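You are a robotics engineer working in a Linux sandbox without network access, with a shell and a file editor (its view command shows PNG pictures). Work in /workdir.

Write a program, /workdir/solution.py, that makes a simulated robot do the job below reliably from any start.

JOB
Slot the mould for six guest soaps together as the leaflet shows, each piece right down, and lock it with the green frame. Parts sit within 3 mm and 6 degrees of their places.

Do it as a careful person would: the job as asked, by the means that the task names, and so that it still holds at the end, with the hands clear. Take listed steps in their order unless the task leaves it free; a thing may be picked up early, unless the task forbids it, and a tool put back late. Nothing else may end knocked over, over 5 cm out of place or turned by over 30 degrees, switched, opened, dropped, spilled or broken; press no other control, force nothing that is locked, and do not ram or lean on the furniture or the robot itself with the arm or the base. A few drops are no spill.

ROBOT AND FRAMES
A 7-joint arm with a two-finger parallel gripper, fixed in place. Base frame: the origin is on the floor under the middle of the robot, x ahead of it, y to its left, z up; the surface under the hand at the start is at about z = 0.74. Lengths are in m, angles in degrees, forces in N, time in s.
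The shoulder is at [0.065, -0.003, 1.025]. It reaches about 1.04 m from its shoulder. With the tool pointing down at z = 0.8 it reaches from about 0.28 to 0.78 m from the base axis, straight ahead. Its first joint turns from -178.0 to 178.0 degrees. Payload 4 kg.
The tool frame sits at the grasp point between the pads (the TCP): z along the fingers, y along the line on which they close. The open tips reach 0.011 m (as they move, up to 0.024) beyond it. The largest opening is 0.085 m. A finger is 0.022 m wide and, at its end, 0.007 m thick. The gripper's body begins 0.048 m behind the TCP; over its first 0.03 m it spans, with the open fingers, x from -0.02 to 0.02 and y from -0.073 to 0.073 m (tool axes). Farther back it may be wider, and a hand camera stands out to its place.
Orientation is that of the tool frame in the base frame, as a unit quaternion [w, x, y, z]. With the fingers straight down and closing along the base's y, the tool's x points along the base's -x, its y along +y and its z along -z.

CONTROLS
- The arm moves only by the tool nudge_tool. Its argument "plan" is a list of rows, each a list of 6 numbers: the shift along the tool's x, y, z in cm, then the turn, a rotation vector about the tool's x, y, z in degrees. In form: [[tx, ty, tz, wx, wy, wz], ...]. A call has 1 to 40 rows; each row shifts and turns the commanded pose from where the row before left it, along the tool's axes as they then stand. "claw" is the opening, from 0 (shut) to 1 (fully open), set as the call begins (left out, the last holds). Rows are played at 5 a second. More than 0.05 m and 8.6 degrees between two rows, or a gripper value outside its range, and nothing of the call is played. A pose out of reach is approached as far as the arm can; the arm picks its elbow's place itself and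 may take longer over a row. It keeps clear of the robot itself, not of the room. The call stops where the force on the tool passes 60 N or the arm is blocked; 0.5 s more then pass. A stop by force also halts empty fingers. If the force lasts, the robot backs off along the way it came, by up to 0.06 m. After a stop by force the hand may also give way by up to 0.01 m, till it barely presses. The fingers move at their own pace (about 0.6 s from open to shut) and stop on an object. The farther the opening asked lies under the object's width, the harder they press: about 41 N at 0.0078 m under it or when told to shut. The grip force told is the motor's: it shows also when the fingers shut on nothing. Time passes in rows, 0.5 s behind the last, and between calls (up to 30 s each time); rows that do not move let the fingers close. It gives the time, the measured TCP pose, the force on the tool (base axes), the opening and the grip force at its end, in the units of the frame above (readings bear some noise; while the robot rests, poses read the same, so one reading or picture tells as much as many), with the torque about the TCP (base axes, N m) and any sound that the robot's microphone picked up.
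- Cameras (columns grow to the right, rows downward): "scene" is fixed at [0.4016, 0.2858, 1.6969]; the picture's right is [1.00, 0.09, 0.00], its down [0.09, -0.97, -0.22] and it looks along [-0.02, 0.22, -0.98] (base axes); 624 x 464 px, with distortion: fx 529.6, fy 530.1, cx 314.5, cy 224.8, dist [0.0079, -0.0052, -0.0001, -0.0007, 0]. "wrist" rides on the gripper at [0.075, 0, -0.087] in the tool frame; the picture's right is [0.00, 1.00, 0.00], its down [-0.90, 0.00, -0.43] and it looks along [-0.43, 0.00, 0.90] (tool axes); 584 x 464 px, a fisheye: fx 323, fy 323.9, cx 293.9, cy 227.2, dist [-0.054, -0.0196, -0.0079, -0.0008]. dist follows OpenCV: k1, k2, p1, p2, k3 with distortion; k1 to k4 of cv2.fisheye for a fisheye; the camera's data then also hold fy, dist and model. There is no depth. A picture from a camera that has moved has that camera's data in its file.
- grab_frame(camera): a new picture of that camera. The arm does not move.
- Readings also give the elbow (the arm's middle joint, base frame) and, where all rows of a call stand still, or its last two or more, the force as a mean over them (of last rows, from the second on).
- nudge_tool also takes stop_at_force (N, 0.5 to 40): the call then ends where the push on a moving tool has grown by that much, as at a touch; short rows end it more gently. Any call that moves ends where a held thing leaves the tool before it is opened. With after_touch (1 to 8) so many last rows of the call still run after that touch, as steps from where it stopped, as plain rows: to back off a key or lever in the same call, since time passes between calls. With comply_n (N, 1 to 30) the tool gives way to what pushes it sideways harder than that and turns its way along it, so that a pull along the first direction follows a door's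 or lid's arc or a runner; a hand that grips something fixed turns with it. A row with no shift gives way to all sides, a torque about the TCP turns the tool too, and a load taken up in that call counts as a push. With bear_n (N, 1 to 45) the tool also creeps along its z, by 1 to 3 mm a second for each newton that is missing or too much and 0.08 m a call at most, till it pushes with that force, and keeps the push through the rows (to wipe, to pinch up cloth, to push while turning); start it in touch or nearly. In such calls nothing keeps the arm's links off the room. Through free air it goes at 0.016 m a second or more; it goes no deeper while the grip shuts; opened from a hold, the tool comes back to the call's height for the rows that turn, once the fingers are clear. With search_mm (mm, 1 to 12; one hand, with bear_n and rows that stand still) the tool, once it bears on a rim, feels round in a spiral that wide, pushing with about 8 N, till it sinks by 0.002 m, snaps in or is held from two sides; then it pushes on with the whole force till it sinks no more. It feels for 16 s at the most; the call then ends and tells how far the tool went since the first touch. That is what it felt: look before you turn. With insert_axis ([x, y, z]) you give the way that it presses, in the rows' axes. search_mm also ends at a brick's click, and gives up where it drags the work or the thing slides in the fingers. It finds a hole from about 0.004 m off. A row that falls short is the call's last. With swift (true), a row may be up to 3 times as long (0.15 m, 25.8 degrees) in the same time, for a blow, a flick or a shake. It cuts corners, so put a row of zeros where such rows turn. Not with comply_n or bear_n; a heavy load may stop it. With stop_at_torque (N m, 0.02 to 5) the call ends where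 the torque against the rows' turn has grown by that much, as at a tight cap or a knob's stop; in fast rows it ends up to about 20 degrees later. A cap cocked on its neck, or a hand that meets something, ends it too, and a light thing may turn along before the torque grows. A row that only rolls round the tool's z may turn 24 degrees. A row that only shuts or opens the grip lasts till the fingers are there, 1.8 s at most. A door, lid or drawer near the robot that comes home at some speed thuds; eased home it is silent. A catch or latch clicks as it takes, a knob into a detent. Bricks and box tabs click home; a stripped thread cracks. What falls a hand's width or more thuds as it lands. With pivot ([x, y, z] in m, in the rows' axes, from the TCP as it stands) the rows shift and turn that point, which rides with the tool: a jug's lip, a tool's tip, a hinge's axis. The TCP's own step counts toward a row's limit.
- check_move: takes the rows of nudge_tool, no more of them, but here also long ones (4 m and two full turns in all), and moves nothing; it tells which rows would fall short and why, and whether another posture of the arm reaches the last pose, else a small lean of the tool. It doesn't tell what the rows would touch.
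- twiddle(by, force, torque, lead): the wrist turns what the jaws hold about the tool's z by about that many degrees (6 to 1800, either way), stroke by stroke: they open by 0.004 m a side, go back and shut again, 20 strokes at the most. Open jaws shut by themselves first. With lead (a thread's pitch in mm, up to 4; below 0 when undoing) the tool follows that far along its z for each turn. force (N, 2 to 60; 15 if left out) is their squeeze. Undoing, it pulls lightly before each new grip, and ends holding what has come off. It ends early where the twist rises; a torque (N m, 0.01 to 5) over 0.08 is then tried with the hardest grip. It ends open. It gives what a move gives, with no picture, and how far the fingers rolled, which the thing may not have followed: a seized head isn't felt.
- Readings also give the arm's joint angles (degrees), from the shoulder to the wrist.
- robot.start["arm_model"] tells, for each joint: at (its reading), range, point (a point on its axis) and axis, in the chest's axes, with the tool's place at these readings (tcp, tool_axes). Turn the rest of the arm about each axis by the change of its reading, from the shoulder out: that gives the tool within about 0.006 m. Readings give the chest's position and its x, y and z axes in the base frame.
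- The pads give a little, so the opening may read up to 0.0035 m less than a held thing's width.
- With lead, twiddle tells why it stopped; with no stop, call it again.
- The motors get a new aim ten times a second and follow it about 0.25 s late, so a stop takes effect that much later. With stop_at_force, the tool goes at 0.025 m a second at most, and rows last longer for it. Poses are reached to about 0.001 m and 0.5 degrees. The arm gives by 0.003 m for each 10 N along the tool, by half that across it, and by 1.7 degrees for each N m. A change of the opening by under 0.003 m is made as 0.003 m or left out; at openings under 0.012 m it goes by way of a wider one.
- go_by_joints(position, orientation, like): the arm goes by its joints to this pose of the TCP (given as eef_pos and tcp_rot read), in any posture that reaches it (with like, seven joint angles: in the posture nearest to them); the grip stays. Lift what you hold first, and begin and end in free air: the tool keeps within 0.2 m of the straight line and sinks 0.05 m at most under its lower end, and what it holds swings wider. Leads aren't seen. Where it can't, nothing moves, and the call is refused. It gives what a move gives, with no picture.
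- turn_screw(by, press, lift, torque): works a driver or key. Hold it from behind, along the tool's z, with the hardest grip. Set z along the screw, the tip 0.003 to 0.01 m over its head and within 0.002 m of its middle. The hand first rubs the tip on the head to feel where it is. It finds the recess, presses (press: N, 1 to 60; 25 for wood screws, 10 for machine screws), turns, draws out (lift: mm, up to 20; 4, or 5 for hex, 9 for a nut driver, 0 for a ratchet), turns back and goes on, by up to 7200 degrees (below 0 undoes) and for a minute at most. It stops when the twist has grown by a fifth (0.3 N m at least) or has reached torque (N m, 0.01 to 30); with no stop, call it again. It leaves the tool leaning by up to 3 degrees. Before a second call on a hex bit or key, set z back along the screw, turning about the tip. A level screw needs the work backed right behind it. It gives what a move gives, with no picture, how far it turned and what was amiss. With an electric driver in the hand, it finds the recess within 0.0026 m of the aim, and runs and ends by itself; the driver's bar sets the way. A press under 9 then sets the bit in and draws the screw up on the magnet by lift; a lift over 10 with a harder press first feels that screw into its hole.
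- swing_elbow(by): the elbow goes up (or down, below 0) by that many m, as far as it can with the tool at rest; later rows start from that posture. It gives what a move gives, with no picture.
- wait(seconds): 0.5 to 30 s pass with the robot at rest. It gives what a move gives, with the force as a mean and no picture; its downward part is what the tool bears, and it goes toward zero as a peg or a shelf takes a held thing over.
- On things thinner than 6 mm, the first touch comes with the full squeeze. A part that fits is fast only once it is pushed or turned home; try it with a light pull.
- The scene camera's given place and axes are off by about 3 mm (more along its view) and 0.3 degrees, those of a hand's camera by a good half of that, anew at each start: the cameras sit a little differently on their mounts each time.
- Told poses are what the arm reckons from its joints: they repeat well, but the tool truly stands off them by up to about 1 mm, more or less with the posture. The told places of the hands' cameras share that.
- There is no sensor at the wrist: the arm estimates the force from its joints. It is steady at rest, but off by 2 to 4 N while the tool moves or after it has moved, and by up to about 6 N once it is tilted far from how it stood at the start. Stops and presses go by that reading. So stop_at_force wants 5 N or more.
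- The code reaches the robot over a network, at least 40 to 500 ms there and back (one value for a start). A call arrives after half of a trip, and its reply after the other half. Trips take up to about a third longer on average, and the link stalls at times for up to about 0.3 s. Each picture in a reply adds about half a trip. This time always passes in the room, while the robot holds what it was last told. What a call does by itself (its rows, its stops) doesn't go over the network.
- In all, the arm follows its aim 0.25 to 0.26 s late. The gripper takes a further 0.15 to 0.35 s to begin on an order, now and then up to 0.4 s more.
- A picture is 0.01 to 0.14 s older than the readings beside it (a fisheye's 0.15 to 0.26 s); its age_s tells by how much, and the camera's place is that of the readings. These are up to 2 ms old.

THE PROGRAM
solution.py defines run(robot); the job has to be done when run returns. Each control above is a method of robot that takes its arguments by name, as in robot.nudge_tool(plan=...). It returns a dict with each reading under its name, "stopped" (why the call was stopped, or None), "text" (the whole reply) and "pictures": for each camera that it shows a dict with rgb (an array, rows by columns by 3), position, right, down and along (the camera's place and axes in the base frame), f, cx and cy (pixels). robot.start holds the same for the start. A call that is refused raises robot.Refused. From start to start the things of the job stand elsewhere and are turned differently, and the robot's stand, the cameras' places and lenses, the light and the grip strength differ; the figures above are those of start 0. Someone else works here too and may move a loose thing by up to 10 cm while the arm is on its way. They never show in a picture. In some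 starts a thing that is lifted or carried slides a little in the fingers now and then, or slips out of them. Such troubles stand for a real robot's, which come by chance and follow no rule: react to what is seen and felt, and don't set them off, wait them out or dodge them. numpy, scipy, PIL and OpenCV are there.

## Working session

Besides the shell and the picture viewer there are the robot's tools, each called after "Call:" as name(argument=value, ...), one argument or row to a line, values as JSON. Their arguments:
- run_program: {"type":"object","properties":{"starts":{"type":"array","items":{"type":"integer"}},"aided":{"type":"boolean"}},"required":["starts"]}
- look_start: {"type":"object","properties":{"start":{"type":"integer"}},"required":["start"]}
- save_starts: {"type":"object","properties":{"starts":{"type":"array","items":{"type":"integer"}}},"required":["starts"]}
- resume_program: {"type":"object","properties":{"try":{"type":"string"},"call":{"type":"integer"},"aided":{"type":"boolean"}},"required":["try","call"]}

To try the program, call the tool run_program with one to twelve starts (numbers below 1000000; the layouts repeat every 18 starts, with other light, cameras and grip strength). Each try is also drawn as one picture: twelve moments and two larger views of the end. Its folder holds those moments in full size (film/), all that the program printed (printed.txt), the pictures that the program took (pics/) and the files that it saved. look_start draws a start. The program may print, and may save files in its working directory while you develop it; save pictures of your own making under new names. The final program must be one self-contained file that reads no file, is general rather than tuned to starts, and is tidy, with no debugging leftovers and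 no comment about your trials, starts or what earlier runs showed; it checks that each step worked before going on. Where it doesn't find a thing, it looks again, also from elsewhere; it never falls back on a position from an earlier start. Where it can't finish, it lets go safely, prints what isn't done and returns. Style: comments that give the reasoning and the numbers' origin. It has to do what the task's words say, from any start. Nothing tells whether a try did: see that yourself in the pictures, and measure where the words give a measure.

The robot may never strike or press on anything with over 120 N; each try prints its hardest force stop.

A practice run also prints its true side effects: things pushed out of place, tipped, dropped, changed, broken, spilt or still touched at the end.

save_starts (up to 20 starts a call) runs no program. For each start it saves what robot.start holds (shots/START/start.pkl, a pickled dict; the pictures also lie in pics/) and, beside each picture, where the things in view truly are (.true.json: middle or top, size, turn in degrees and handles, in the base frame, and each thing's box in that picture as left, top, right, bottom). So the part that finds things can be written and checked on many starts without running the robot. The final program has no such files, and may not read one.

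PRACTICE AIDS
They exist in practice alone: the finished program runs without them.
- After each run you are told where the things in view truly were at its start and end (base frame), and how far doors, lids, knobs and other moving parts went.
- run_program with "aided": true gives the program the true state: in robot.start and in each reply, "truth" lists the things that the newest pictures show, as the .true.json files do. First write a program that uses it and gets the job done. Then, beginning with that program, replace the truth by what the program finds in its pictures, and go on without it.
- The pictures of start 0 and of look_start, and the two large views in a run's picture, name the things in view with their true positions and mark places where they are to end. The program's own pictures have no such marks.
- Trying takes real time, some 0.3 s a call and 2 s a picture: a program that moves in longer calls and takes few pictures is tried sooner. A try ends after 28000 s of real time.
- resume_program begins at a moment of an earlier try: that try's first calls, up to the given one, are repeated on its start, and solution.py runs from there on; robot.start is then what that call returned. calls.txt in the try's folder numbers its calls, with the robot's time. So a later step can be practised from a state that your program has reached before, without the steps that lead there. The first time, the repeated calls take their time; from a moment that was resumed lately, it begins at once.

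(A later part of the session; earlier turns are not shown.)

```bash
cd /workdir; cat dev/p4_place.py
```

```text
# ---------------------------------------------------------------- the work place

# The leaflet's steps 2 to 6, with the seats in the base's axes.
STEPS = [(SIDE, [pose(yaw=a) @ pose(0, -0.0464, 0.008) for a in (0, 180)]),
         (END, [pose(x, 0, 0.016, yaw=90) for x in (0.089, -0.089)]),
         (SHORT, [pose(x, 0, 0.016, yaw=90) for x in (0.029, -0.029)]),
         (LONG, [pose(z=0.016)]),
         (FRAME, [pose(z=0.053)])]
ORDER = [shape for shape, _ in STEPS]

ON_TABLE = spread(5, 5, 0.4, 0.1, 0.1, 3)
IN_RACK = spread(3, 3, 0.5, 0.5, 0.1, 1)
IN_MOULD = spread(0.3, 0.5, 0.15, 0.7, 0.1, 0.4)
PLAY = spread(1.2, 1.5, 0, 0, 0, 1.5)
SLACK = spread(0.15, 0.15, 0.15, 0.02, 0.02, 0.02)     # between the told places of two hand pictures
TIPPED = pose(z=0.0005, roll=7)       # a side pushed past its balance rests so on its groove's outer rim


class Unfinished(Exception):
    """The job cannot go on."""


def within(A, B, limits):
    return (np.abs(gap(A, B)) < limits).all()


class Workplace:
    """Where everything is, and the looking that keeps this true.

    A piece is in stock (at its home: a rack, or the table for the frame), held, seated, missing (not
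    seen since it fell or was moved) or a stray (seen, but lying anyhow).
    """

    def __init__(self, robot):
        self.arm, self.scene = Arm(robot), Scene()
        self.rng = np.random.default_rng(0)
        origin = pose(z=TABLE_Z)
        self.base, self.frame = Body(BASE, origin), Body(FRAME, origin)
        long_rack, short_rack = self.racks = [Body(LONG_RACK, origin), Body(SHORT_RACK, origin)]
        self.pieces = [Body(shape, pose(0, y, 0.006), long_rack)
                       for shape, y in ((SIDE, 0), (SIDE, -0.044), (LONG, 0.044))]
        self.pieces += [Body(shape, pose(x, y, 0.006), short_rack)
                        for shape, y in ((END, -0.023), (SHORT, 0.023)) for x in (0.061, -0.061)]
        self.pieces.append(self.frame)
        self.scene.bodies = [self.base] + self.racks + self.pieces
        self.homes, self.seats, self.missing, self.strays = {}, {}, [], []

    def family(self, body):
        return [b for b in self.scene.bodies if body in b.chain()]

    def sides(self):
        return [piece for piece in self.seats if piece.shape is SIDE]

    def free_seats(self, shape):
        """The empty seats for a kind of piece, each way round that it fits: a side's grooves face inwards."""
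        taken = [seat[:3, 3] for piece, seat in self.seats.items() if piece.shape is shape]
        return [[seat @ pose(yaw=turn) for turn in ((0,) if shape is SIDE else (0, 180))]
                for seat in STEPS[ORDER.index(shape)][1] if all(np.linalg.norm(seat[:3, 3] - t) > 0.01 for t in taken)]

    def tipped(self, piece):
        """Whether this is a side whose top is farther out than its groove's play explains."""
        top = apply(inv(self.seats[piece]) @ piece.local, piece.shape.high * [0, 0, 1])
        return piece.shape is SIDE and top[1] < -4 * MM

    def sits(self, piece, seat):
        """Whether a piece is right down in a seat: within the job's 3 mm, less what a picture may err by."""
        off = inv(self.base.local @ seat) @ piece.world()
        rise = (apply(off, piece.shape.points) - piece.shape.points)[:, 2].max()
        return rise < 2.3 * MM and within(np.eye(4), off, spread(3, 3, 3, 10, 3, 3))

    def beliefs(self, body):
        """How far a thing on the table, and each piece seated in it, may stand from where it was last seen."""
        free = {body: (ON_TABLE, level(body.local, TABLE_Z))}
        for piece, seat in self.seats.items():
            if piece.parent is body:
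                expected = seat @ twist(np.clip(gap(seat, piece.local), -PLAY, PLAY))
                free[piece] = (IN_MOULD, expected @ TIPPED if self.tipped(piece) else expected)
        return free

    def follow_side(self, view, side):
        """A side that no longer matches the picture has probably been tipped, or has fallen back."""
        share, before = self.scene.match(view, [side]), side.local
        if share < 0.6:
            side.local = self.seats[side] @ pose(roll=3.5)
            self.scene.search(view, side, spread(1.2, 0.8, 0, 5, 0, 0))
            self.scene.fit([view], {side: IN_MOULD}, radii=(2.5, 1.5))
            if self.scene.match(view, [side]) < max(share + 0.2, 0.6):
                side.local = before
            else:  #DBG
                say("   side refit %.2f" % share, mmdeg(gap(before, side.local)))  #DBG

    def settle(self, view, body, reach=6, turn=2.5, least=0.5):
        """Fit a thing that lies within reach (mm) and turn of its last place; tells whether it is there."""
        before = {b: b.local for b in self.family(body)}
        self.scene.search(view, body, spread(reach, reach, 0, 0, 0, turn))
        self.scene.fit([view], {body: self.beliefs(body)[body]}, radii=(4, 3))
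        for side in self.sides() if body is self.base else ():
            self.follow_side(view, side)
        self.scene.fit([view], self.beliefs(body), radii=(2.5, 2, 1.5, 1.5))
        # A rack's own edges are faint, so it is judged by what stands in it.
        share = self.scene.match(view, [b for b in before if b not in self.racks])
        say("   settle", body.shape.name, "match %.2f" % share, "moved", mmdeg(gap(before[body], body.local)))  #DBG
        snap(self, view, "settle")  #DBG
        # The base may be in its place although pieces have been knocked out of it.
        there = share >= least or body is self.base and self.scene.match(view, [body]) >= 0.6
        if not there:
            for b, local in before.items():
                b.local = local
        return there

    def overhead(self, T, height=0.16, turn=0):
        """A tool pose from which the hand camera looks down on this place, from its far side."""
        x, y = T[:2, 3] - self.arm.shoulder[:2]
        return self.arm.within_reach(pose(*T[:2, 3], TABLE_Z + height, yaw=np.arctan2(y, x) / DEG + turn) @ FLIP)

    def look_round(self, T, height=0.16):
        """Pictures of a place from three sides."""
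        views = []
        for turn in (-90, 0, 90):
            self.arm.travel(self.overhead(T, height, turn))
            views.append(self.arm.look())
        return views

    def survey(self):
        """Pictures of the whole work place: from where the arm is, then with the arm out to either side."""
        fixed = self.arm.look("scene")
        yield fixed
        eye, along = fixed.told[:3, 3], fixed.told[:3, 2]
        x, y, _ = eye + along * (TABLE_Z - eye[2]) / along[2] - self.arm.shoulder
        for aside in (-30, 30, 0):
            self.arm.travel(pose(*self.arm.shoulder[:2], TABLE_Z + 0.28, yaw=np.arctan2(y, x) / DEG + aside)
                            @ pose(x=0.45, pitch=-25) @ FLIP)
            yield from (self.arm.look("scene"), self.arm.look())

    def in_range(self, point):
        return 0.25 < np.linalg.norm(point[:2] - self.arm.shoulder[:2]) < 0.85

    def find(self, body):
        """Find a thing anywhere on the table by its colours, and make sure of it by its edges from close by."""
        for view in self.survey():
            for score, place in self.scene.sweep(view, body):
                say("   sweep", body.shape.name, "%.2f" % score, place[:2, 3], "%.0f" % heading(place))  #DBG
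                if score > 0.2 and self.in_range(place[:3, 3]):
                    body.local = place
                    self.arm.travel(self.overhead(place))
                    if self.settle(self.arm.look(), body, reach=14, turn=5):
                        self.homes[body] = body.local
                        return
        raise Unfinished(f"the {body.shape.name} was not found")

    def calibrate(self):
        """Fit the hand camera's seat: only with the right one does the base stay put as the hand turns."""
        for _ in range(3):
            self.scene.mount = np.zeros(6)
            self.find(self.base)
            views = self.look_round(self.base.local, 0.14)
            if self.settle(views[1], self.base):
                self.scene.fit(views, self.beliefs(self.base), radii=(7, 5, 4, 3, 2, 1.5, 1.5),
                               mount=spread(2, 2, 2, 0.2, 0.2, 0.2), slack=SLACK)
                say("mount", mmdeg(self.scene.mount), [round(self.scene.match(v, [self.base]), 2) for v in views])  #DBG
                if min(self.scene.match(view, [self.base]) for view in views) > 0.6:
                    return
        raise Unfinished("the hand camera's pictures of the base do not agree")

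    def take_stock(self, rack):
        """Find a rack, then each piece in it by itself, and which way round it stands."""
        self.find(rack)
        view = self.arm.look()
        for piece in self.family(rack)[1:]:
            place, tries = piece.world(), []
            piece.parent = None
            for turn in (0, 180) if piece.shape is SIDE else (0,):
                piece.local = place @ pose(yaw=turn)
                self.scene.search(view, piece, spread(6, 2, 0, 0, 0, 0.7))
                self.scene.fit([view], {piece: IN_RACK})
                tries.append((self.scene.match(view, [piece]), piece.local))
            share, piece.local = max(tries, key=lambda t: t[0])
            self.homes[piece] = level(piece.local, place[2, 3]) if share > 0.5 else place
            say("   stock", piece.shape.name, [round(t[0], 2) for t in tries], mmdeg(gap(place, piece.local)), vs_truth(self, piece, view))  #DBG
        snap(self, view, "stock")  #DBG

    def audit(self, views, fresh=None):
        """Check the mould in these pictures; a piece that is not right down in its seat counts as missing."""
        if not self.settle(views[1], self.base, least=0.4):
            self.find(self.base)
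            views = self.look_round(self.base.local)
        free = self.beliefs(self.base)
        if fresh is not None:
            free[fresh] = (spread(2, 2, 3, 2, 2, 1), self.seats[fresh])
        self.scene.fit(views, free, radii=(6, 4, 3, 2, 1.5, 1.5), slack=SLACK)
        if fresh is not None: say("CHECK", fresh.shape.name, mmdeg(gap(self.seats[fresh], fresh.local)), vs_truth(self, fresh, views[1]))  #DBG
        say("AUDIT", np.array([max(self.scene.match(v, [p]) for v in views) for p in self.seats]), "lean", np.array([mmdeg(gap(self.seats[p], p.local))[3] for p in self.sides()]))  #DBG
        for v in views: snap(self, v, "check")  #DBG
        for piece in [p for p, seat in self.seats.items()
                      if not self.sits(p, seat) or max(self.scene.match(view, [p]) for view in views) < 0.4]:
            self.lose(piece)

    # ------------------------------------------------------------ pieces that have gone astray

    def lose(self, piece):
        """Strike a piece from the scene; the search for it begins at its last place."""
        say("LOSE", piece.shape.name)  #DBG
        piece.local, piece.parent = piece.world(self.arm.tool), None
        self.scene.bodies.remove(piece)
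        self.seats.pop(piece, None)
        self.strays = [p for p in self.strays if p is not piece]
        self.missing.append(piece)

    def make_out(self, piece, guesses, views):
        """Fit a piece's edges from these poses, each turned over in all ways; tells whether it is there."""
        shape, tries = piece.shape, []
        middle = pose(z=shape.boxes[:, 1, 2].min() / 2 if shape is FRAME else shape.middle[2])
        self.scene.bodies.append(piece)
        for guess, yaw, roll in product(guesses, (0, 180), (0, 180)):
            piece.local = guess @ middle @ pose(yaw=yaw, roll=roll) @ inv(middle)
            self.scene.fit(views, {piece: spread(6, 6, 6, 6, 6, 6)}, radii=(8, 6, 4, 3, 2, 1.5, 1.5))
            shares = [self.scene.match(view, [piece], (0, 1) if shape is FRAME else (0, 2)) for view in views]
            # One picture may be blocked. A piece that looks the same either way up is taken as upright.
            tries.append((np.average(np.sort(shares), weights=(0.3, 1, 1)) + 0.03 * piece.local[2, 2], piece.local))
        share, piece.local = max(tries, key=lambda t: t[0])
        say("   make out", shape.name, np.array([t[0] for t in tries]), describe(piece), vs_truth(self, piece, views[1]))  #DBG
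        for v in views: snap(self, v, "stray")  #DBG
        if share < 0.55:
            self.scene.bodies.remove(piece)
        return share >= 0.55

    def locate(self, piece):
        """Look for a missing piece at its last place, then at the patches of its colour near and far."""
        shape, last, searched = piece.shape, piece.local, []
        near = [apply(last, shape.middle)]
        far = (patch for view in self.survey() if view.on_hand
               for patch in Traces(self.scene, view, shape.hue).patches(shape))
        leads = (lead for lead in chain(near, far)
                 if self.in_range(lead) and all(np.linalg.norm((lead - s)[:2]) > 0.04 for s in searched))
        for lead in islice(leads, 10):
            searched.append(lead)
            views = self.look_round(pose(*lead), 0.17)
            if len(searched) == 1 and self.make_out(piece, [last], views):
                return
            traces = [Traces(self.scene, view, shape.hue) for view in views]
            patches = traces[1].patches(shape)
            say("   patches", lead[:2], np.array(patches)[:, :2].round(3).tolist() if patches else None)  #DBG
            near += patches
            for patch in [p for p in patches if np.linalg.norm((p - lead)[:2]) < 0.1][:3]:
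                if self.make_out(piece, [hunt(traces, shape, patch, self.rng) for _ in range(2)], views):
                    return
        raise Unfinished(f"a {shape.name} has gone astray and was not found")

    def recover(self, piece):
        """Find a missing piece, and tell whether it is seated, in stock, or a stray."""
        self.locate(piece)
        self.missing.remove(piece)
        seat = next((s for s in chain(*self.free_seats(piece.shape)) if self.sits(piece, s)), None)
        if piece is self.frame and within(level(piece.local, TABLE_Z), piece.local, spread(1, 1, 2, 2, 2, 1)):
            self.homes[piece] = piece.local
        elif seat is not None:
            self.seats[piece] = seat
            piece.local, piece.parent = inv(self.base.local) @ piece.local, self.base
        elif not any(within(self.homes[piece] @ pose(yaw=turn), piece.local, spread(20, 3, 2.5, 12, 2, 3))
                     for turn in (0, 180)):
            self.strays.append(piece)
        say("RECOVERED", piece.shape.name, "seated" if piece in self.seats else "stray" if piece in self.strays else "stock")  #DBG
```

```bash
cd /workdir; cat dev/p5_plan.py
```

```text
# ---------------------------------------------------------------- planning

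OPEN = 0.026          # leaves 6 mm round the thickest grip and still fits into a cell of the mould
SPARE = 0.014         # of the arm's length is kept in hand, so that the elbow never locks straight
GAP = 1.5 * MM        # between the hand and other things: the errors of arm and camera together


class Fit:
    """How a kind of piece is held and how it enters the mould; lengths are given in mm.

    grips: places for the TCP; thickness: what the pads close on; half: how far its ends are from its
    middle; rims: heights over its seat at which it can be caught; lead: how far it is shifted lengthwise
    to bring one end clear; guide and marks: the parts that receive it, and where; lean: the hand's best
    lean; release: the height at which it is let go; leeway: how exactly it sits between the pads.
    """

    def __init__(self, grips, thickness, half, rims, lead, guide=None, marks=(), lean=0, release=-1.5,
                 leeway=spread(0.25, 0.7, 1.2, 0.05, 0.3, 0.3)):
        self.grips, self.guide, self.lean, self.leeway = grips, guide, lean, leeway
        self.thickness, self.half, self.lead, self.release = np.multiply([thickness, half, lead, release], MM)
        self.rims, self.marks = np.multiply(rims, MM), np.multiply(marks, MM)


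GROOVES = [(44.7, 0, 47), (-44.7, 0, 47)]
FITS = {
    # The pads span the side's ledge.
    SIDE: Fit([pose(0, -0.0025, 0.053)], 12.8, 99.8, [8], 1.5),
    # These two slide the last bit by themselves, since pressing them askew would lever the light sides out.
    END: Fit([pose(z=0.045)], 7.6, 44.7, [47], 0.45, SIDE, GROOVES, release=2.5),
    SHORT: Fit([pose(z=0.045)], 3.9, 44.7, [47], 0.45, SIDE, GROOVES, release=2.5),
    # With the hand leaning, its camera sees past the long divider to the slots under it.
    LONG: Fit([pose(z=0.045)], 3.9, 84.2, [47, 23], 1.2, SHORT, [(29, 0, 35), (-29, 0, 35)], lean=15),
    # Held by a tab, so high that the inner finger stays above the mould's end. It fits round the mould,
    # so it is shifted the other way.
    FRAME: Fit([pose(s * 0.1059, 0, 0.037, yaw=90) for s in (1, -1)], 9.6, 101.1, [10], -1.2, SIDE,
               [(x, y, 10) for x in (100, -100) for y in (50, -50)], leeway=spread(1.5, 0.7, 2, 2, 2, 0.7)),
}


def holds(shape, most=15):
    """Tool poses on an upright piece, with their lean: leaning about the closing line lends the arm reach."""
    return [(grip @ pose(yaw=turn, pitch=lean) @ FLIP, lean) for grip in FITS[shape].grips
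            for turn in (0, 180) for lean in (0, 5, -5, 10, -10, 15, -15) if abs(lean) <= most]


# A way to take a stray. Its tool poses, in the piece's axes: where the open fingers go, where they shut,
# and where they are once the pads have squared the piece up.
Grasp = namedtuple("Grasp", "cost entry shut squared opening width")


def stations(shape):
    """Places along a plate at which the 22 mm wide pads lie on it whole."""
    count = int((shape.high[0] - 0.012) / 0.014)
    return np.arange(-count, count + 1) * 0.014


@lru_cache(maxsize=None)
def face_grasps(shape, edge=0, leans=(0, 20, -20, 40, -40, 55, -55)):
    """Grasps on a plate's faces, over its top edge (0) or its bottom edge (180).

    The hand is too bulky to come in level at a plate that lies flat. So it may come in askew, with one
    finger 3 mm under the edge, and scoop the edge up before it shuts.
    """
    if shape is FRAME:
        return [Grasp(abs(lean) / 5, hold, hold, hold, OPEN, FITS[shape].thickness) for hold, lean in holds(shape)]
    width, rim = FITS[shape].thickness, pose(z=shape.middle[2], pitch=edge) @ pose(z=shape.middle[2])
    styles = [(0, OPEN, 0), (0, width + 0.008, 2)] + [(skew, 0.03, abs(skew) / 10) for skew in (15, -15, 30, -30)]
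    grasps = []
    for along, lean, turn in product(stations(shape), leans, (0, 180)):
        line, tool = rim @ pose(x=along, pitch=lean), pose(yaw=turn) @ FLIP
        for (skew, opening, cost), depth in product(styles, (0.024, 0.016, 0.013)):
            back = finger_reach(opening) - depth
            squared = entry = line @ pose(0, shape.middle[1], back) @ tool
            if skew:
                aside = np.sign(skew) * (shape.high[1] + 0.003 - opening / 2)
                entry = line @ pose(roll=skew) @ pose(0, aside, back) @ tool
            grasps.append(Grasp(cost + abs(along) * 100 + abs(lean) / 10 + (0.024 - depth) * 500,
                                entry, pose(y=-0.5 * MM * skew) @ entry, squared, opening, width))
    return grasps


@lru_cache(maxsize=None)
def edge_grasps(shape):
    """Grasps across a plate that lies on one face, with the finger tips about flush with that face."""
    _, half, width = shape.high
    grasps = []
    for along, face, turn, room, short in product(stations(shape), (0, 180), (0, 180), (14, 7), (0, 1)):
        hold = (pose(along, 0, width / 2, yaw=face, roll=-90)
                @ pose(z=finger_reach(width) - half + short * MM, yaw=turn) @ FLIP)
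        grasps.append(Grasp(abs(along) * 100 + 3 * short - room / 5, hold, hold, hold, width + room * MM, width))
    return grasps


def lying(shape, up, slant=0):
    """A plate with its middle over the origin and its y axis up (1) or down (-1); slant raises its bottom
    edge. A side that lies on its ledge, 39 mm from that edge, slants the other way by itself."""
    slant += np.arctan2(shape.low[1] + shape.high[1], 0.039) / DEG * (up > 0)
    T = pose(pitch=90 + slant) @ pose(z=-shape.middle[2], yaw=90 * up)
    return raised(T, -shape.lowest(T))


class Planner(Workplace):
    """Choices of grips and places, by reach and by room for the hand."""

    def strain(self, T):
        """0 for a tool pose that is easily reached; grows by 1 for each mm or degree too far."""
        return max(0, SPARE - self.arm.spare(T)) / MM + max(0, abs(self.arm.swivel(T)) - 150)

    def seat_strain(self, shape, place, hold):
        return self.strain(raised(place @ hold, FITS[shape].rims[0] + 0.015))

    def plan(self, shape):
        """The piece of a kind, the hold on it and the seat that strain the arm least and turn the hand least."""
        options = []
        stock = [piece for piece in self.pieces if piece.shape is shape and piece not in self.seats]
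        for piece, (hold, lean), seat in product(stock, holds(shape), chain(*self.free_seats(shape))):
            start, end = raised(piece.world() @ hold, 0.04), self.base.local @ seat
            swivel = self.arm.swivel(start)
            cost = (5 * (self.strain(start) + self.seat_strain(shape, end, hold)) + abs(lean - FITS[shape].lean)
                    + 0.01 * (abs(swivel - self.arm.swivel(end @ hold)) + abs(swivel)))
            options.append((cost, piece, hold, seat))
        say("==", shape.name, "cost %.1f" % min(o[0] for o in options), "clock", self.arm.reading["clock"])  #DBG
        return min(options, key=lambda o: o[0])[1:]

    def easiest_hold(self, piece):
        def cost(hold, lean):
            above = raised(piece.world() @ hold, 0.04)
            return 5 * self.strain(above) + abs(lean) + 0.01 * abs(self.arm.swivel(above))
        return min(holds(piece.shape), key=lambda h: cost(*h))[0]

    def out_of_reach(self, place):
        """The worst strain that the empty seats would ask for with the base at this place."""
        return max([0] + [min(self.seat_strain(shape, place @ ways[0], hold) for hold, _ in holds(shape, most=10))
                          for shape in ORDER for ways in self.free_seats(shape)])

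    def others(self, body):
        return [b for b in self.scene.bodies if body not in b.chain()]

    def room(self, shape, place, others):
        """The least gap in plan between a shape at this place and other things."""
        points, gaps = apply(place, shape.points[::4]), [np.inf]
        for other in others:
            there = apply(inv(other.world()), points)
            gaps.append(np.maximum(other.shape.low - there, there - other.shape.high)[:, :2].max(1).min())
        return min(gaps)

    def nearer_way(self):
        """The base's places half way along and at the end of the shortest free shift into reach."""
        x, y = self.arm.shoulder[:2] - self.base.local[:2, 3]
        fixed = [b for b in self.others(self.base) if b is not self.frame]
        for length, aside in product(np.arange(0.005, 0.2, 0.005), (0, 12, -12, 25, -25, 40, -40, 55, -55)):
            shift = pose(yaw=np.arctan2(y, x) / DEG + aside)[:3, 0] * length
            way = [pose(*shift * share) @ self.base.local for share in (0.5, 1)]
            if min(self.room(BASE, place, fixed) for place in way) > 4 * MM and self.out_of_reach(way[1]) == 0:
                return way
        raise Unfinished("the mould is out of reach and hemmed in")

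    # ------------------------------------------------------------ ways back for a stray

    def clear(self, shape, place, others):
        return not any(clash(shape, place, other.shape, other.world(), GAP) for other in others)

    def hand_fits(self, T, opening, others, backs=(0,)):
        """Whether the hand is clear of the table and of other things; the tips alone may touch."""
        hand = gripper(round(opening / MM))
        return (hand.lowest(T @ pose(z=-GAP)) > TABLE_Z + GAP - 0.3 * MM
                and all(self.clear(hand, T @ pose(z=-GAP - back), others) for back in backs))

    def workable(self, piece, place, grasps):
        """Those of the grasps with which the piece can be taken at this place."""
        others = self.others(piece)
        everything = others + [Body(piece.shape, place)]
        for grasp in grasps:
            entry = place @ grasp.entry
            # Within 25 degrees of level, the wrist and its cables would come too near the table.
            if (entry[2, 2] < -0.42 and self.hand_fits(entry, grasp.opening, []) and self.arm.manages(entry)
                    and self.hand_fits(entry, grasp.opening, everything, (0, 0.012, 0.03))
                    and self.hand_fits(place @ grasp.shut, grasp.width, others)):
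                yield grasp

    def rests(self, piece, place):
        """Whether a plate would lie here undisturbed, its middle at least 5 mm within what bears it."""
        shape, others = piece.shape, self.others(piece)
        points = apply(place, shape.points)
        feet = points[points[:, 2] < points[:, 2].min() + 0.3 * MM] - [0, 0, MM]
        feet = feet[np.any([other.shape.holds(apply(inv(other.world()), feet)) for other in others], axis=0)]
        return (len(feet) > 2
                and cv2.pointPolygonTest(cv2.convexHull(np.float32(feet[:, :2] / MM)), place[:2, :3] @ shape.middle / MM
                                         + place[:2, 3] / MM, True) > 5
                and self.clear(shape, raised(place, 2 * GAP), others))

    def shelves(self, piece):
        """Places, drawn at random, at which a plate lies on a rack's rails or on the pieces in it, and
        stands out so far that it can be taken by its faces; the best first."""
        shape, found = piece.shape, []
        flat = lying(shape, np.sign(piece.local[2, 1]))
        grasps = sorted(face_grasps(shape, leans=(0,)), key=lambda g: g.cost)
        for rack in [self.racks[n % 2] for n in range(6000)]:
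            x, y, _ = self.rng.uniform(rack.shape.low, rack.shape.high)
            place = rack.local @ pose(x, y, self.rng.choice([0.018, 0.053]), yaw=self.rng.uniform(0, 360)) @ flat
            if self.rests(piece, place):
                # It may come to lie some 2 mm off in any direction.
                left, right = (place @ pose(x=off, z=-2 * MM) for off in (-2 * MM, 2 * MM))
                grasp = next(self.workable(piece, right, self.workable(piece, left, grasps)), None)
                if grasp is not None:
                    found.append((grasp.cost + 80 * place[2, 3], place))
            if len(found) == 12:
                break
        say("   shelves", np.sort([f[0] - 80 * TABLE_Z for f in found]))  #DBG
        return [place for _, place in sorted(found, key=lambda f: f[0])]

    def bare_places(self, piece, stances, avoid):
        """Places on the bare table for a piece in one of these stances, the nearest to its home first."""
        shape, home, grid = piece.shape, self.homes[piece], plan_grid(self.base.local[:2, 3])
        bare = np.max([self.scene.chart(view, grid, BLUE, TABLE_Z) for view in self.survey()], axis=0) > 0.5
        # What the piece itself covers will be bare once it is lifted.
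        nodes = np.c_[grid.reshape(-1, 2), np.full(bare.size, TABLE_Z)]
        bare |= shape.holds(apply(inv(piece.world()), nodes), 0.009).reshape(bare.shape)
        self.bare = bare, grid  #DBG
        options = []
        for stance, turn in product(stances, range(-180, 180, 15)):
            yaw = heading(home) + turn
            mask = cv2.dilate(stencil([apply(stance, shape.points)[:, :2]], yaw), np.ones((5, 5)))
            # Grain and blur spoil a few cells anywhere.
            spots = grid[::3, ::3][cv2.filter2D(np.float32(~bare), -1, mask)[::3, ::3] < 25]
            costs = np.linalg.norm(spots - home[:2, 3], axis=1) + abs(turn) * 0.5 * MM
            options += [(costs[n], pose(*spots[n], TABLE_Z, yaw=yaw) @ stance) for n in costs.argsort()[:150]]
        others = self.others(piece) + avoid
        return (place for _, place in sorted(options, key=lambda o: o[0])
                if self.room(shape, place, others) > 0.01 and self.strain(level(place, TRAVEL_Z) @ FLIP) < 1)

    def way_back(self, piece, avoid):
        """A grasp on a stray, and a place for it that brings it nearer to being in stock.

        Taken over its top edge, a plate can be stood in its rack. One that lies flat is first taken by its
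        edges and laid on a shelf, and one that stands on its head is first laid flat.
        """
        shape, others = piece.shape, self.others(piece)
        if shape is FRAME:
            routes = [(face_grasps(shape), lambda: self.bare_places(piece, [np.eye(4)], avoid))]
        else:
            routes = [(face_grasps(shape), lambda: [self.homes[piece] @ pose(yaw=turn) for turn in (0, 180)]),
                      (edge_grasps(shape), lambda: self.shelves(piece)),
                      (face_grasps(shape, 180), lambda: self.bare_places(piece, [lying(shape, up, 40) for up in (1, -1)], avoid))]
        for grasps, places in routes:
            # A little chance in the order keeps a grasp that has failed from being tried for ever.
            grasps = sorted(grasps, key=lambda g: g.cost + self.rng.uniform(0, 1))
            grasps = list(islice(self.workable(piece, piece.local, grasps), 20))
            say("   grasps", np.array([g.cost for g in grasps]))  #DBG
            for place in places() if grasps else ():
                for grasp in grasps:
                    tool = place @ grasp.squared
                    if self.hand_fits(tool, grasp.opening, others, (0, 0.02)) and self.arm.manages(tool):
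                        return grasp, place
        return None, None
```

```bash
cd /workdir; cat dev/p6_job.py
```

```text
# ---------------------------------------------------------------- the job

PADS = pose(z=0.012)            # the middle of what the shut pads cover, in the tool frame
IN_PLANE = np.array([1, 0, 1, 0, 1, 0])     # the ways in which a piece can slide between the pads
CLEAR = 3.5 * MM      # over a rim: more than the error in a held piece's height
DIP = 5 * MM          # under a rim: enough to tell a caught end from a free one although arm and pads give
# Shifts along and across (mm) at which a caught piece is tried again; the steps are smaller than the play.
DITHER = [(0, 0), (0.3, 0.4), (0.5, -0.7), (0.5, 1.1), (1.0, 0), (-0.7, 0), (0.8, -1.4)]


class Moved(Exception):
    """The mould is not where it was last seen."""


def stance(half, offset, heights):
    """A piece's pose over its seat from its lengthwise shift, its ends' shifts across and their heights."""
    shift, *across = offset
    return pose(shift, np.mean(across), np.mean(heights), yaw=(across[0] - across[1]) / (2 * half) / DEG,
                pitch=(heights[1] - heights[0]) / (2 * half) / DEG)


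class Job(Planner):
    def __init__(self, robot):
        super().__init__(robot)
        # A held piece hangs on the pinch, which lies between the pads with its z pointing down the piece.
        self.pinch, self.anchor = Body(None, PADS, HAND), PADS
        self.held, self.width = None, 0.0

    # ------------------------------------------------------------ taking and setting down

    @property
    def in_hand(self):
        return self.held.world(np.eye(4))

    def spot(self, view, piece):
        """Fit a piece that is about to be gripped; if it is not where it was last seen, look further."""
        if piece.parent is self.base or piece is self.frame:
            thing = piece.chain()[-1]
            there = self.settle(view, thing)
            if not there:
                self.find(thing)
            return there
        before = piece.local
        self.scene.search(view, piece, spread(5, 3, 0, 0, 0, 1))
        self.scene.fit([view], {piece: IN_RACK})
        there = self.scene.match(view, [piece]) > 0.4
        say("   spot", piece.shape.name, "match %.2f" % self.scene.match(view, [piece]), mmdeg(gap(before, piece.local)), vs_truth(self, piece, view))  #DBG
        snap(self, view, "spot")  #DBG
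        if not there:
            piece.local = before
            self.lose(piece)
        return there

    def close_on(self, piece, hold):
        """Look at an upright piece from just above, go down and shut the fingers; tells whether they hold it."""
        self.arm.travel(raised(piece.world() @ hold, 0.04), claw=claw(OPEN))
        if not self.spot(self.arm.look(), piece):
            return False
        grasp = piece.world() @ hold
        self.arm.move(raised(grasp, 0.03))
        self.arm.trim()
        if self.arm.move(grasp, step=0.005, stop_at_force=10):
            self.arm.grip(0)
            say("   width %.4f" % self.arm.opening, self.arm.reading["grip_force"], self.arm.reading["wrist_force"])  #DBG
            if -3.5 * MM < self.arm.opening - FITS[piece.shape].thickness < 2 * MM:
                return True
        self.let_go()
        self.lose(piece)
        return False

    def let_go(self, opening=OPEN):
        self.arm.grip(opening)
        self.arm.move(self.arm.aim @ pose(z=-0.045), step=0.015)

    def take(self, piece, in_hand):
        self.seats.pop(piece, None)
        self.pinch.local = self.anchor = PADS @ pose(pitch=np.arctan2(-in_hand[0, 2], -in_hand[2, 2]) / DEG)
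        piece.parent, piece.local = self.pinch, inv(self.anchor) @ in_hand
        self.held, self.arm.holding, self.width = piece, True, self.arm.opening

    def pick(self, piece, hold):
        if not self.close_on(piece, hold):
            return False
        # The pads square the piece up between them; within their plane it stays as it stood.
        stood = gap(self.arm.tool @ PADS, piece.world() @ hold @ PADS) * IN_PLANE
        self.take(piece, PADS @ twist(stood) @ inv(hold @ PADS))
        self.arm.move(raised(self.arm.aim, 0.025), step=0.008)
        return True

    def watch_held(self, view, slides=None):
        """Fit the held piece near its last place. Where it hangs clear, slides tells how far to look besides."""
        piece, pinch, leeway = self.held, self.pinch, FITS[self.held.shape].leeway
        if piece.shape is SIDE:
            # If its ledge slides out from between the pads, they close up and centre it anew.
            piece.local, self.width = piece.local @ pose(y=(self.arm.opening - self.width) / 2), self.arm.opening
        pinch.local = self.anchor
        self.scene.search(view, pinch, spread(0, 0, 3, 0, 0, 0))
        self.scene.fit([view], {pinch: (leeway, self.anchor)}, radii=(3, 2, 1.5, 1.5))
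        share, near = self.scene.match(view, [piece]), pinch.local
        if slides is None: say("   held %.2f" % share, mmdeg(gap(self.anchor, near)), vs_truth(self, piece, view))  #DBG
        if slides is not None:
            # Half way to the pads' end is the middle of the places at which they could still hold it.
            pinch.local = self.anchor @ pose(z=0.01)
            for scale in (1, 0.4):
                self.scene.search(view, pinch, slides * scale)
            self.scene.fit([view], {pinch: (leeway + slides * [0.15, 0, 1, 0, 1, 0], self.anchor)}, radii=(3, 2, 1.5, 1.5))
            far = self.scene.match(view, [piece])  #DBG
            if self.scene.match(view, [piece]) < share + 0.1:
                pinch.local = near
            slid = gap(self.anchor, pinch.local) * IN_PLANE
            say("   held %.2f %.2f" % (share, far), mmdeg(gap(self.anchor, pinch.local)), "w %.4f" % self.arm.opening, vs_truth(self, piece, view), "SLID" * int(np.linalg.norm(slid[:3]) > 2.5 * MM))  #DBG
            if (np.abs(slid) > spread(1.5, 1.5, 1.5, 1, 1, 1)).any():
                pinch.local, piece.local = pinch.local @ inv(twist(slid)), twist(slid) @ piece.local

    def set_down(self, place, opening=OPEN):
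        """Lower the held piece to a place and let go; if it is caught on a rack's rail, try a little aside."""
        piece = self.held
        if not self.arm.reach_round(raised(place @ inv(self.in_hand), 0.04)):
            raise Unfinished(f"a {piece.shape.name} could not be carried back")
        if place[2, 2] > 0.9:
            view = self.arm.look()
            self.watch_held(view, spread(5, 0, 14, 0, 8, 0))
            snap(self, view, "set down")  #DBG
        for across, turn in ((0, 0), (0.8, 0), (-0.8, 0), (0, 0.6), (0, -0.6), (1.6, 0), (-1.6, 0)):
            goal = place @ pose(y=across * MM, yaw=turn) @ inv(self.in_hand)
            self.arm.move(raised(goal, 0.018), step=0.008, stop_at_force=10)
            self.arm.trim()
            self.arm.move(raised(goal, -MM), step=0.003, stop_at_force=6)
            say("   set down", across, turn, mmdeg(gap(goal, self.arm.tool)), "%.1f" % ((self.arm.tool[2, 3] - goal[2, 3]) * 1e3), self.arm.reading["wrist_force"])  #DBG
            # The rails are 12 mm high.
            if self.arm.tool[2, 3] < goal[2, 3] + 6 * MM:
                break
        self.unhand()
        self.let_go(opening)

    def unhand(self):
        """The held piece is about to leave the hand, or has left it: a look will have to tell where it is."""
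        self.lose(self.held)
        self.held, self.arm.holding = None, False

    def put_back(self):
        say("PUT BACK")  #DBG
        self.set_down(min((self.homes[self.held] @ pose(yaw=turn) for turn in (0, 180)),
                          key=lambda place: self.strain(raised(place @ inv(self.in_hand), 0.04))))

    # ------------------------------------------------------------ putting things right

    def stand_up(self, side):
        """Set a tipped side upright by shutting the fingers on it where it should stand."""
        say("STAND UP")  #DBG
        hold = self.easiest_hold(side)
        self.arm.travel(raised(self.base.local @ self.seats[side] @ hold, 0.04), claw=0.5)
        if self.spot(self.arm.look(), side) and self.tipped(side):
            if self.arm.move(self.base.local @ self.seats[side] @ hold, step=0.005, stop_at_force=10):
                self.arm.grip(0)
                side.local = self.seats[side]
            self.let_go()
            self.settle(self.arm.look(), self.base)

    def take_out(self):
        """Undo the latest step, which stands in the way of an earlier one."""
        piece = max(self.seats, key=lambda p: ORDER.index(p.shape))
        say("TAKE OUT", piece.shape.name)  #DBG
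        if self.pick(piece, self.easiest_hold(piece)):
            self.arm.move(raised(self.arm.aim, 0.03), step=0.008)
            self.put_back()

    def rescue(self, piece, avoid=()):
        """Take a stray one step back towards its home; tells whether there was a way to."""
        grasp, place = self.way_back(piece, list(avoid))
        if grasp is None:
            return False
        say("RESCUE", piece.shape.name, "opening %.0f cost %.1f" % (grasp.opening * 1e3, grasp.cost), "tilt %.0f" % angle((piece.local @ grasp.entry)[:3, 2], [0, 0, -1]), "to", place[:3, 3].round(3).tolist(), "up %.2f" % place[2, 2], "clock", self.arm.reading["clock"])  #DBG
        if self.arm.reach_round(piece.local @ grasp.entry @ pose(z=-0.035), claw=claw(grasp.opening)):
            view = self.arm.look()
            before = piece.local  #DBG
            self.scene.fit([view], {piece: spread(0.7, 0.7, 0.7, 0.3, 0.3, 0.3)}, radii=(4, 3, 2, 1.5))
            say("   before grasp %.2f" % self.scene.match(view, [piece], (0, 2)), mmdeg(gap(before, piece.local)))  #DBG
            snap(self, view, "grasp")  #DBG
            self.arm.move(piece.local @ grasp.entry @ pose(z=-0.027))
            self.arm.trim()
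            self.arm.move(piece.local @ grasp.entry, step=0.003, stop_at_force=8)
            say("   at grasp", mmdeg(gap(piece.local @ grasp.entry, self.arm.tool)), self.arm.reading["wrist_force"])  #DBG
            snap(self, self.arm.look(), "entry")  #DBG
            if within(piece.local @ grasp.entry, self.arm.tool, spread(5, 5, 5, 5, 5, 5)):
                shut = piece.local @ grasp.shut
                self.arm.move(shut, step=0.003, stop_at_force=8)
                self.arm.grip(0)
                say("   width %.4f" % self.arm.opening, self.arm.reading["wrist_force"])  #DBG
                self.take(piece, inv(grasp.squared))
                lifted = self.arm.move(raised(shut, 0.04), step=0.005, stop_at_force=20)
                self.width = self.arm.opening
                say("   lifted", lifted, "width %.4f" % self.arm.opening)  #DBG
                snap(self, self.arm.look(), "lifted")  #DBG
                # A side is 5 mm thinner below its ledge, and the pads give by up to 3.5 mm.
                if lifted and -9 * MM < self.width - grasp.width < 3 * MM:
                    self.set_down(place, grasp.opening)
                    return True
                self.arm.move(shut, step=0.005, stop_at_force=8)
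                self.unhand()
            self.let_go(grasp.opening)
        if piece not in self.missing:
            self.lose(piece)
        return True

    def bring_near(self):
        """Draw the mould in by a side till every seat is within reach; the frame may have to make way first."""
        way = self.nearer_way()
        say("BRING NEAR", (way[1] - self.base.local)[:2, 3] * 1e3, "room to frame %.3f" % min(self.room(BASE, place, [self.frame]) for place in way))  #DBG
        if min(self.room(BASE, place, [self.frame]) for place in way) < 4 * MM:
            if self.rescue(self.frame, avoid=[Body(BASE, place) for place in way]):
                return
        side = min(self.sides(), key=lambda p: np.linalg.norm(p.world()[:3, 3] - self.arm.shoulder))
        if self.close_on(side, self.easiest_hold(side)):
            start = self.arm.tool
            self.arm.move(pose(*(way[1] - self.base.local)[:2, 3]) @ self.arm.aim, step=0.005, stop_at_force=20)
            self.base.local = pose(*(self.arm.tool - start)[:2, 3]) @ self.base.local
            self.let_go()
            if not self.settle(self.arm.look(), self.base, turn=5):
                self.find(self.base)

    # ------------------------------------------------------------ fitting

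    def drift(self, piece, seat):
        """How far the parts that receive the piece stand off their places: x and y at its two ends."""
        fit = FITS[piece.shape]
        if fit.guide is None:
            return np.zeros((2, 2))
        guides = [p for p in self.seats if p.shape is fit.guide]
        drifts = []
        for mark in apply(seat, fit.marks):
            guide = min(guides, key=lambda p: np.linalg.norm(self.seats[p][:2, 3] - mark[:2]))
            drifts.append(apply(inv(seat) @ guide.local @ inv(self.seats[guide]), mark)[:2])
        drifts = np.reshape(drifts - fit.marks[:, :2], (2, -1, 2)).mean(1)
        drifts[:, 1] += (drifts[:, 1] - drifts[:, 1].mean()) * (fit.half / fit.marks[0, 0] - 1)
        return drifts

    def insert(self, piece, seat):
        """Lower the held piece into its seat; tells whether it got there.

        Nothing is chamfered and the play is under a millimetre, about the arm's own step. So the piece
        goes in one end first, that end shifted clear of its wall; then it is shifted back to bring the
        other end clear, and levelled. Each of these steps is a light touch that a picture checks. If the
        piece was caught on a rim, it is lifted out and tried again a little to one side.
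        """
        fit = FITS[piece.shape]
        # The end that the camera sees best goes first.
        lead_end = pose(yaw=0 if (inv(self.in_hand) @ CAMERA)[0, 3] > 0 else 180)
        seat = seat @ lead_end
        tips = np.array([[fit.half, 0, 0], [-fit.half, 0, 0]])

        def tool_at(heights, offset=(0, 0, 0), by=slice(None)):
            offset = np.r_[rest[by].mean(), self.drift(piece, seat)[:, 1]] + offset
            return self.base.local @ seat @ stance(fit.half, offset, heights) @ lead_end @ inv(self.in_hand)

        def ends_seen(clear=False):
            view = self.arm.look()
            self.watch_held(view, spread(3, 0, 12, 0, 3, 0) if clear else None)
            if not self.settle(view, self.base, reach=4, turn=1.5, least=0.5 if clear else 0.2):
                raise Moved
            ends = apply(inv(self.base.local @ seat) @ piece.world(view.tool) @ lead_end, tips) - tips
            ends[:, :2] -= self.drift(piece, seat)
            say("      seen x", ends[:, 0] * 1e3, "y", ends[:, 1] * 1e3, "z", ends[:, 2] * 1e3, "F", self.arm.reading["wrist_force"], "drift", self.drift(piece, seat).T.ravel() * 1e3)  #DBG
            return ends

        rim = fit.rims[0]
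        low, high = rim - DIP, rim + CLEAR
        # Each stage: the lengthwise shift, the ends that come down on a rim, their heights before and after.
        stages = [(-fit.lead, [0], (high, high + DIP + CLEAR), (low, high)), (fit.lead, [1], (low, high), (low, low))]
        stages += [(0, [0, 1], (r + CLEAR,) * 2, (r - DIP,) * 2) for r in fit.rims[1:]]
        rest = self.drift(piece, seat)[:, 0]
        self.arm.travel(tool_at((rim + 0.025,) * 2), pivot=self.in_hand)
        ends_seen(clear=True)
        fails, sense = [0] * len(stages), [1] * len(stages)
        n, aside = 0, np.zeros(2)
        while n < len(stages):
            if max(fails) == len(DITHER) or any(map(self.tipped, self.sides())):
                return False
            shift, entering, before, after = stages[n]
            along, across = np.multiply(DITHER[fails[n]], MM)
            # The second end is tried round the line on which the first went in.
            aside = aside * (n == 1) + across * sense[n] * np.array([n != 1, 1])
            offset = np.r_[shift + along * (np.sign(shift) or 1), aside]
            upthrust = self.arm.upthrust
            self.arm.move(tool_at(before, offset, entering), step=0.004, stop_at_force=12)
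            if n == 0:
                self.arm.trim()
                ends_seen()
                rest, upthrust = self.drift(piece, seat)[:, 0], self.arm.upthrust
            free = self.arm.move(tool_at(after, offset, entering), step=0.002, stop_at_force=8)
            say("PECK", piece.shape.name, n, fails, offset * 1e3)  #DBG
            ends = ends_seen()
            # At rest, the force reading wanders by about 2 N from one small move to the next.
            entered = free and self.arm.upthrust < upthrust + 2.8 and (ends[:, 2] < np.add(after, 0.45 * DIP)).all()
            if entered and n == 1 and fit.guide is SIDE and piece is not self.frame:
                # An end that missed its groove is not caught: it pushes the light side out by the 2.15 mm
                # that it should reach into the groove, and would tip it further down.
                self.arm.move(tool_at((rim - 0.012,) * 2), step=0.003, stop_at_force=8)
                ends_seen()
                say("      pushed", (self.drift(piece, seat)[:, 0] - rest) * [1e3, -1e3])  #DBG
                entered = ((self.drift(piece, seat)[:, 0] - rest) * [1, -1]).max() < 1.2 * MM
            if entered:
                n += 1
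                continue
            say("   FAILED", free, "%.1f" % (self.arm.upthrust - upthrust))  #DBG
            if fails[n] == 0:
                sense[n] = -np.sign(ends[entering, 1].mean())
            fails[n], n = fails[n] + 1, 0
            self.arm.move(raised(self.arm.aim, tool_at((rim + 0.02,) * 2)[2, 3] - self.arm.aim[2, 3]), step=0.005)
            ends_seen(clear=True)
        self.arm.move(tool_at((min(after[0], fit.release + 5 * MM),) * 2), step=0.004, stop_at_force=12)
        self.arm.move(tool_at((fit.release,) * 2), step=0.002, stop_at_force=12)
        say("HOME", piece.shape.name)  #DBG
        return (ends_seen()[:, 2] < max(fit.release, 0) + 3 * MM).all()

    def place(self, piece, seat):
        """Try a few times to get the held piece into its seat; tells whether it is there."""
        for _ in range(3):
            if any(map(self.tipped, self.sides())):
                break
            try:
                if self.insert(piece, seat):
                    return True
            except Moved:
                say("MOVED")  #DBG
                self.find(self.base)
                if self.seat_strain(piece.shape, self.base.local @ seat, inv(self.in_hand)) > 8:
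                    break
        return False

    def fit_next(self, shape):
        piece, hold, seat = self.plan(shape)
        if not self.pick(piece, hold):
            return
        if not self.place(piece, seat):
            return self.put_back()
        piece.local, piece.parent = level(inv(self.base.local) @ piece.world(self.arm.tool), seat[2, 3]), self.base
        self.seats[piece], self.held = seat, None
        self.let_go()
        # A second picture, from 6 cm aside, tells the piece's height.
        above, here = self.arm.look(), self.arm.aim
        inward = np.sign((inv(here) @ self.base.local)[1, 3] or 1)
        self.arm.travel(raised(here, TABLE_Z + 0.15 - here[2, 3]) @ pose(y=0.06 * inward))
        self.audit([above, self.arm.look()], fresh=piece)

    # ------------------------------------------------------------ the whole

    def step(self):
        """Do the most urgent thing: first whatever has gone wrong, then the leaflet's next step."""
        due = next(shape for shape in ORDER if self.free_seats(shape))
        if self.missing:
            self.recover(self.missing[0])
            if self.seats and not self.missing:
                self.audit(self.look_round(self.base.local))
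        elif self.strays:
            if not any(map(self.rescue, sorted(self.strays, key=lambda p: -apply(p.local, p.shape.middle)[2]))):
                raise Unfinished(f"a {self.strays[0].shape.name} lies where the hand cannot take it")
        elif any(ORDER.index(piece.shape) > ORDER.index(due) for piece in self.seats):
            self.take_out()
        elif any(map(self.tipped, self.sides())):
            self.stand_up(next(filter(self.tipped, self.sides())))
        elif self.seats and self.out_of_reach(self.base.local) > 4:
            self.bring_near()
        else:
            self.fit_next(due)

    def prepare(self):
        self.arm.straighten()
        self.arm.grip(OPEN)
        self.calibrate()
        self.find(self.frame)
        for rack in self.racks:
            self.take_stock(rack)

    def assemble(self):
        # Eight steps do it if nothing goes wrong, and a fallen piece takes about six more.
        for _ in range(60):
            if len(self.seats) == len(self.pieces):
                return
            try:
                self.step()
            except Dropped:
                say("DROPPED", self.arm.reading["stopped"], self.arm.reading["eef_pos"], self.arm.reading["clock"])  #DBG
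                self.unhand()
        raise Unfinished("too many tries have failed")

    def withdraw(self):
        """Set down gently whatever is still held, and take the hand clear."""
        if self.held is not None:
            self.arm.holding = False
            self.arm.travel(raised(self.homes[self.held] @ inv(self.in_hand), 0.04))
            self.arm.move(raised(self.arm.aim, -0.041), step=0.003, stop_at_force=6)
            self.let_go(max(OPEN, self.arm.opening + 0.01))
        self.arm.move(self.arm.aloft(self.arm.aim))


def run(robot):
    job = Job(robot)
    try:
        job.prepare()
        job.assemble()
    except (Unfinished, robot.Refused) as reason:
        left = ", ".join(piece.shape.name for piece in job.pieces if piece not in job.seats)
        print(f"Not done: {reason}. Not in the mould: {left}.")
    job.withdraw()
```

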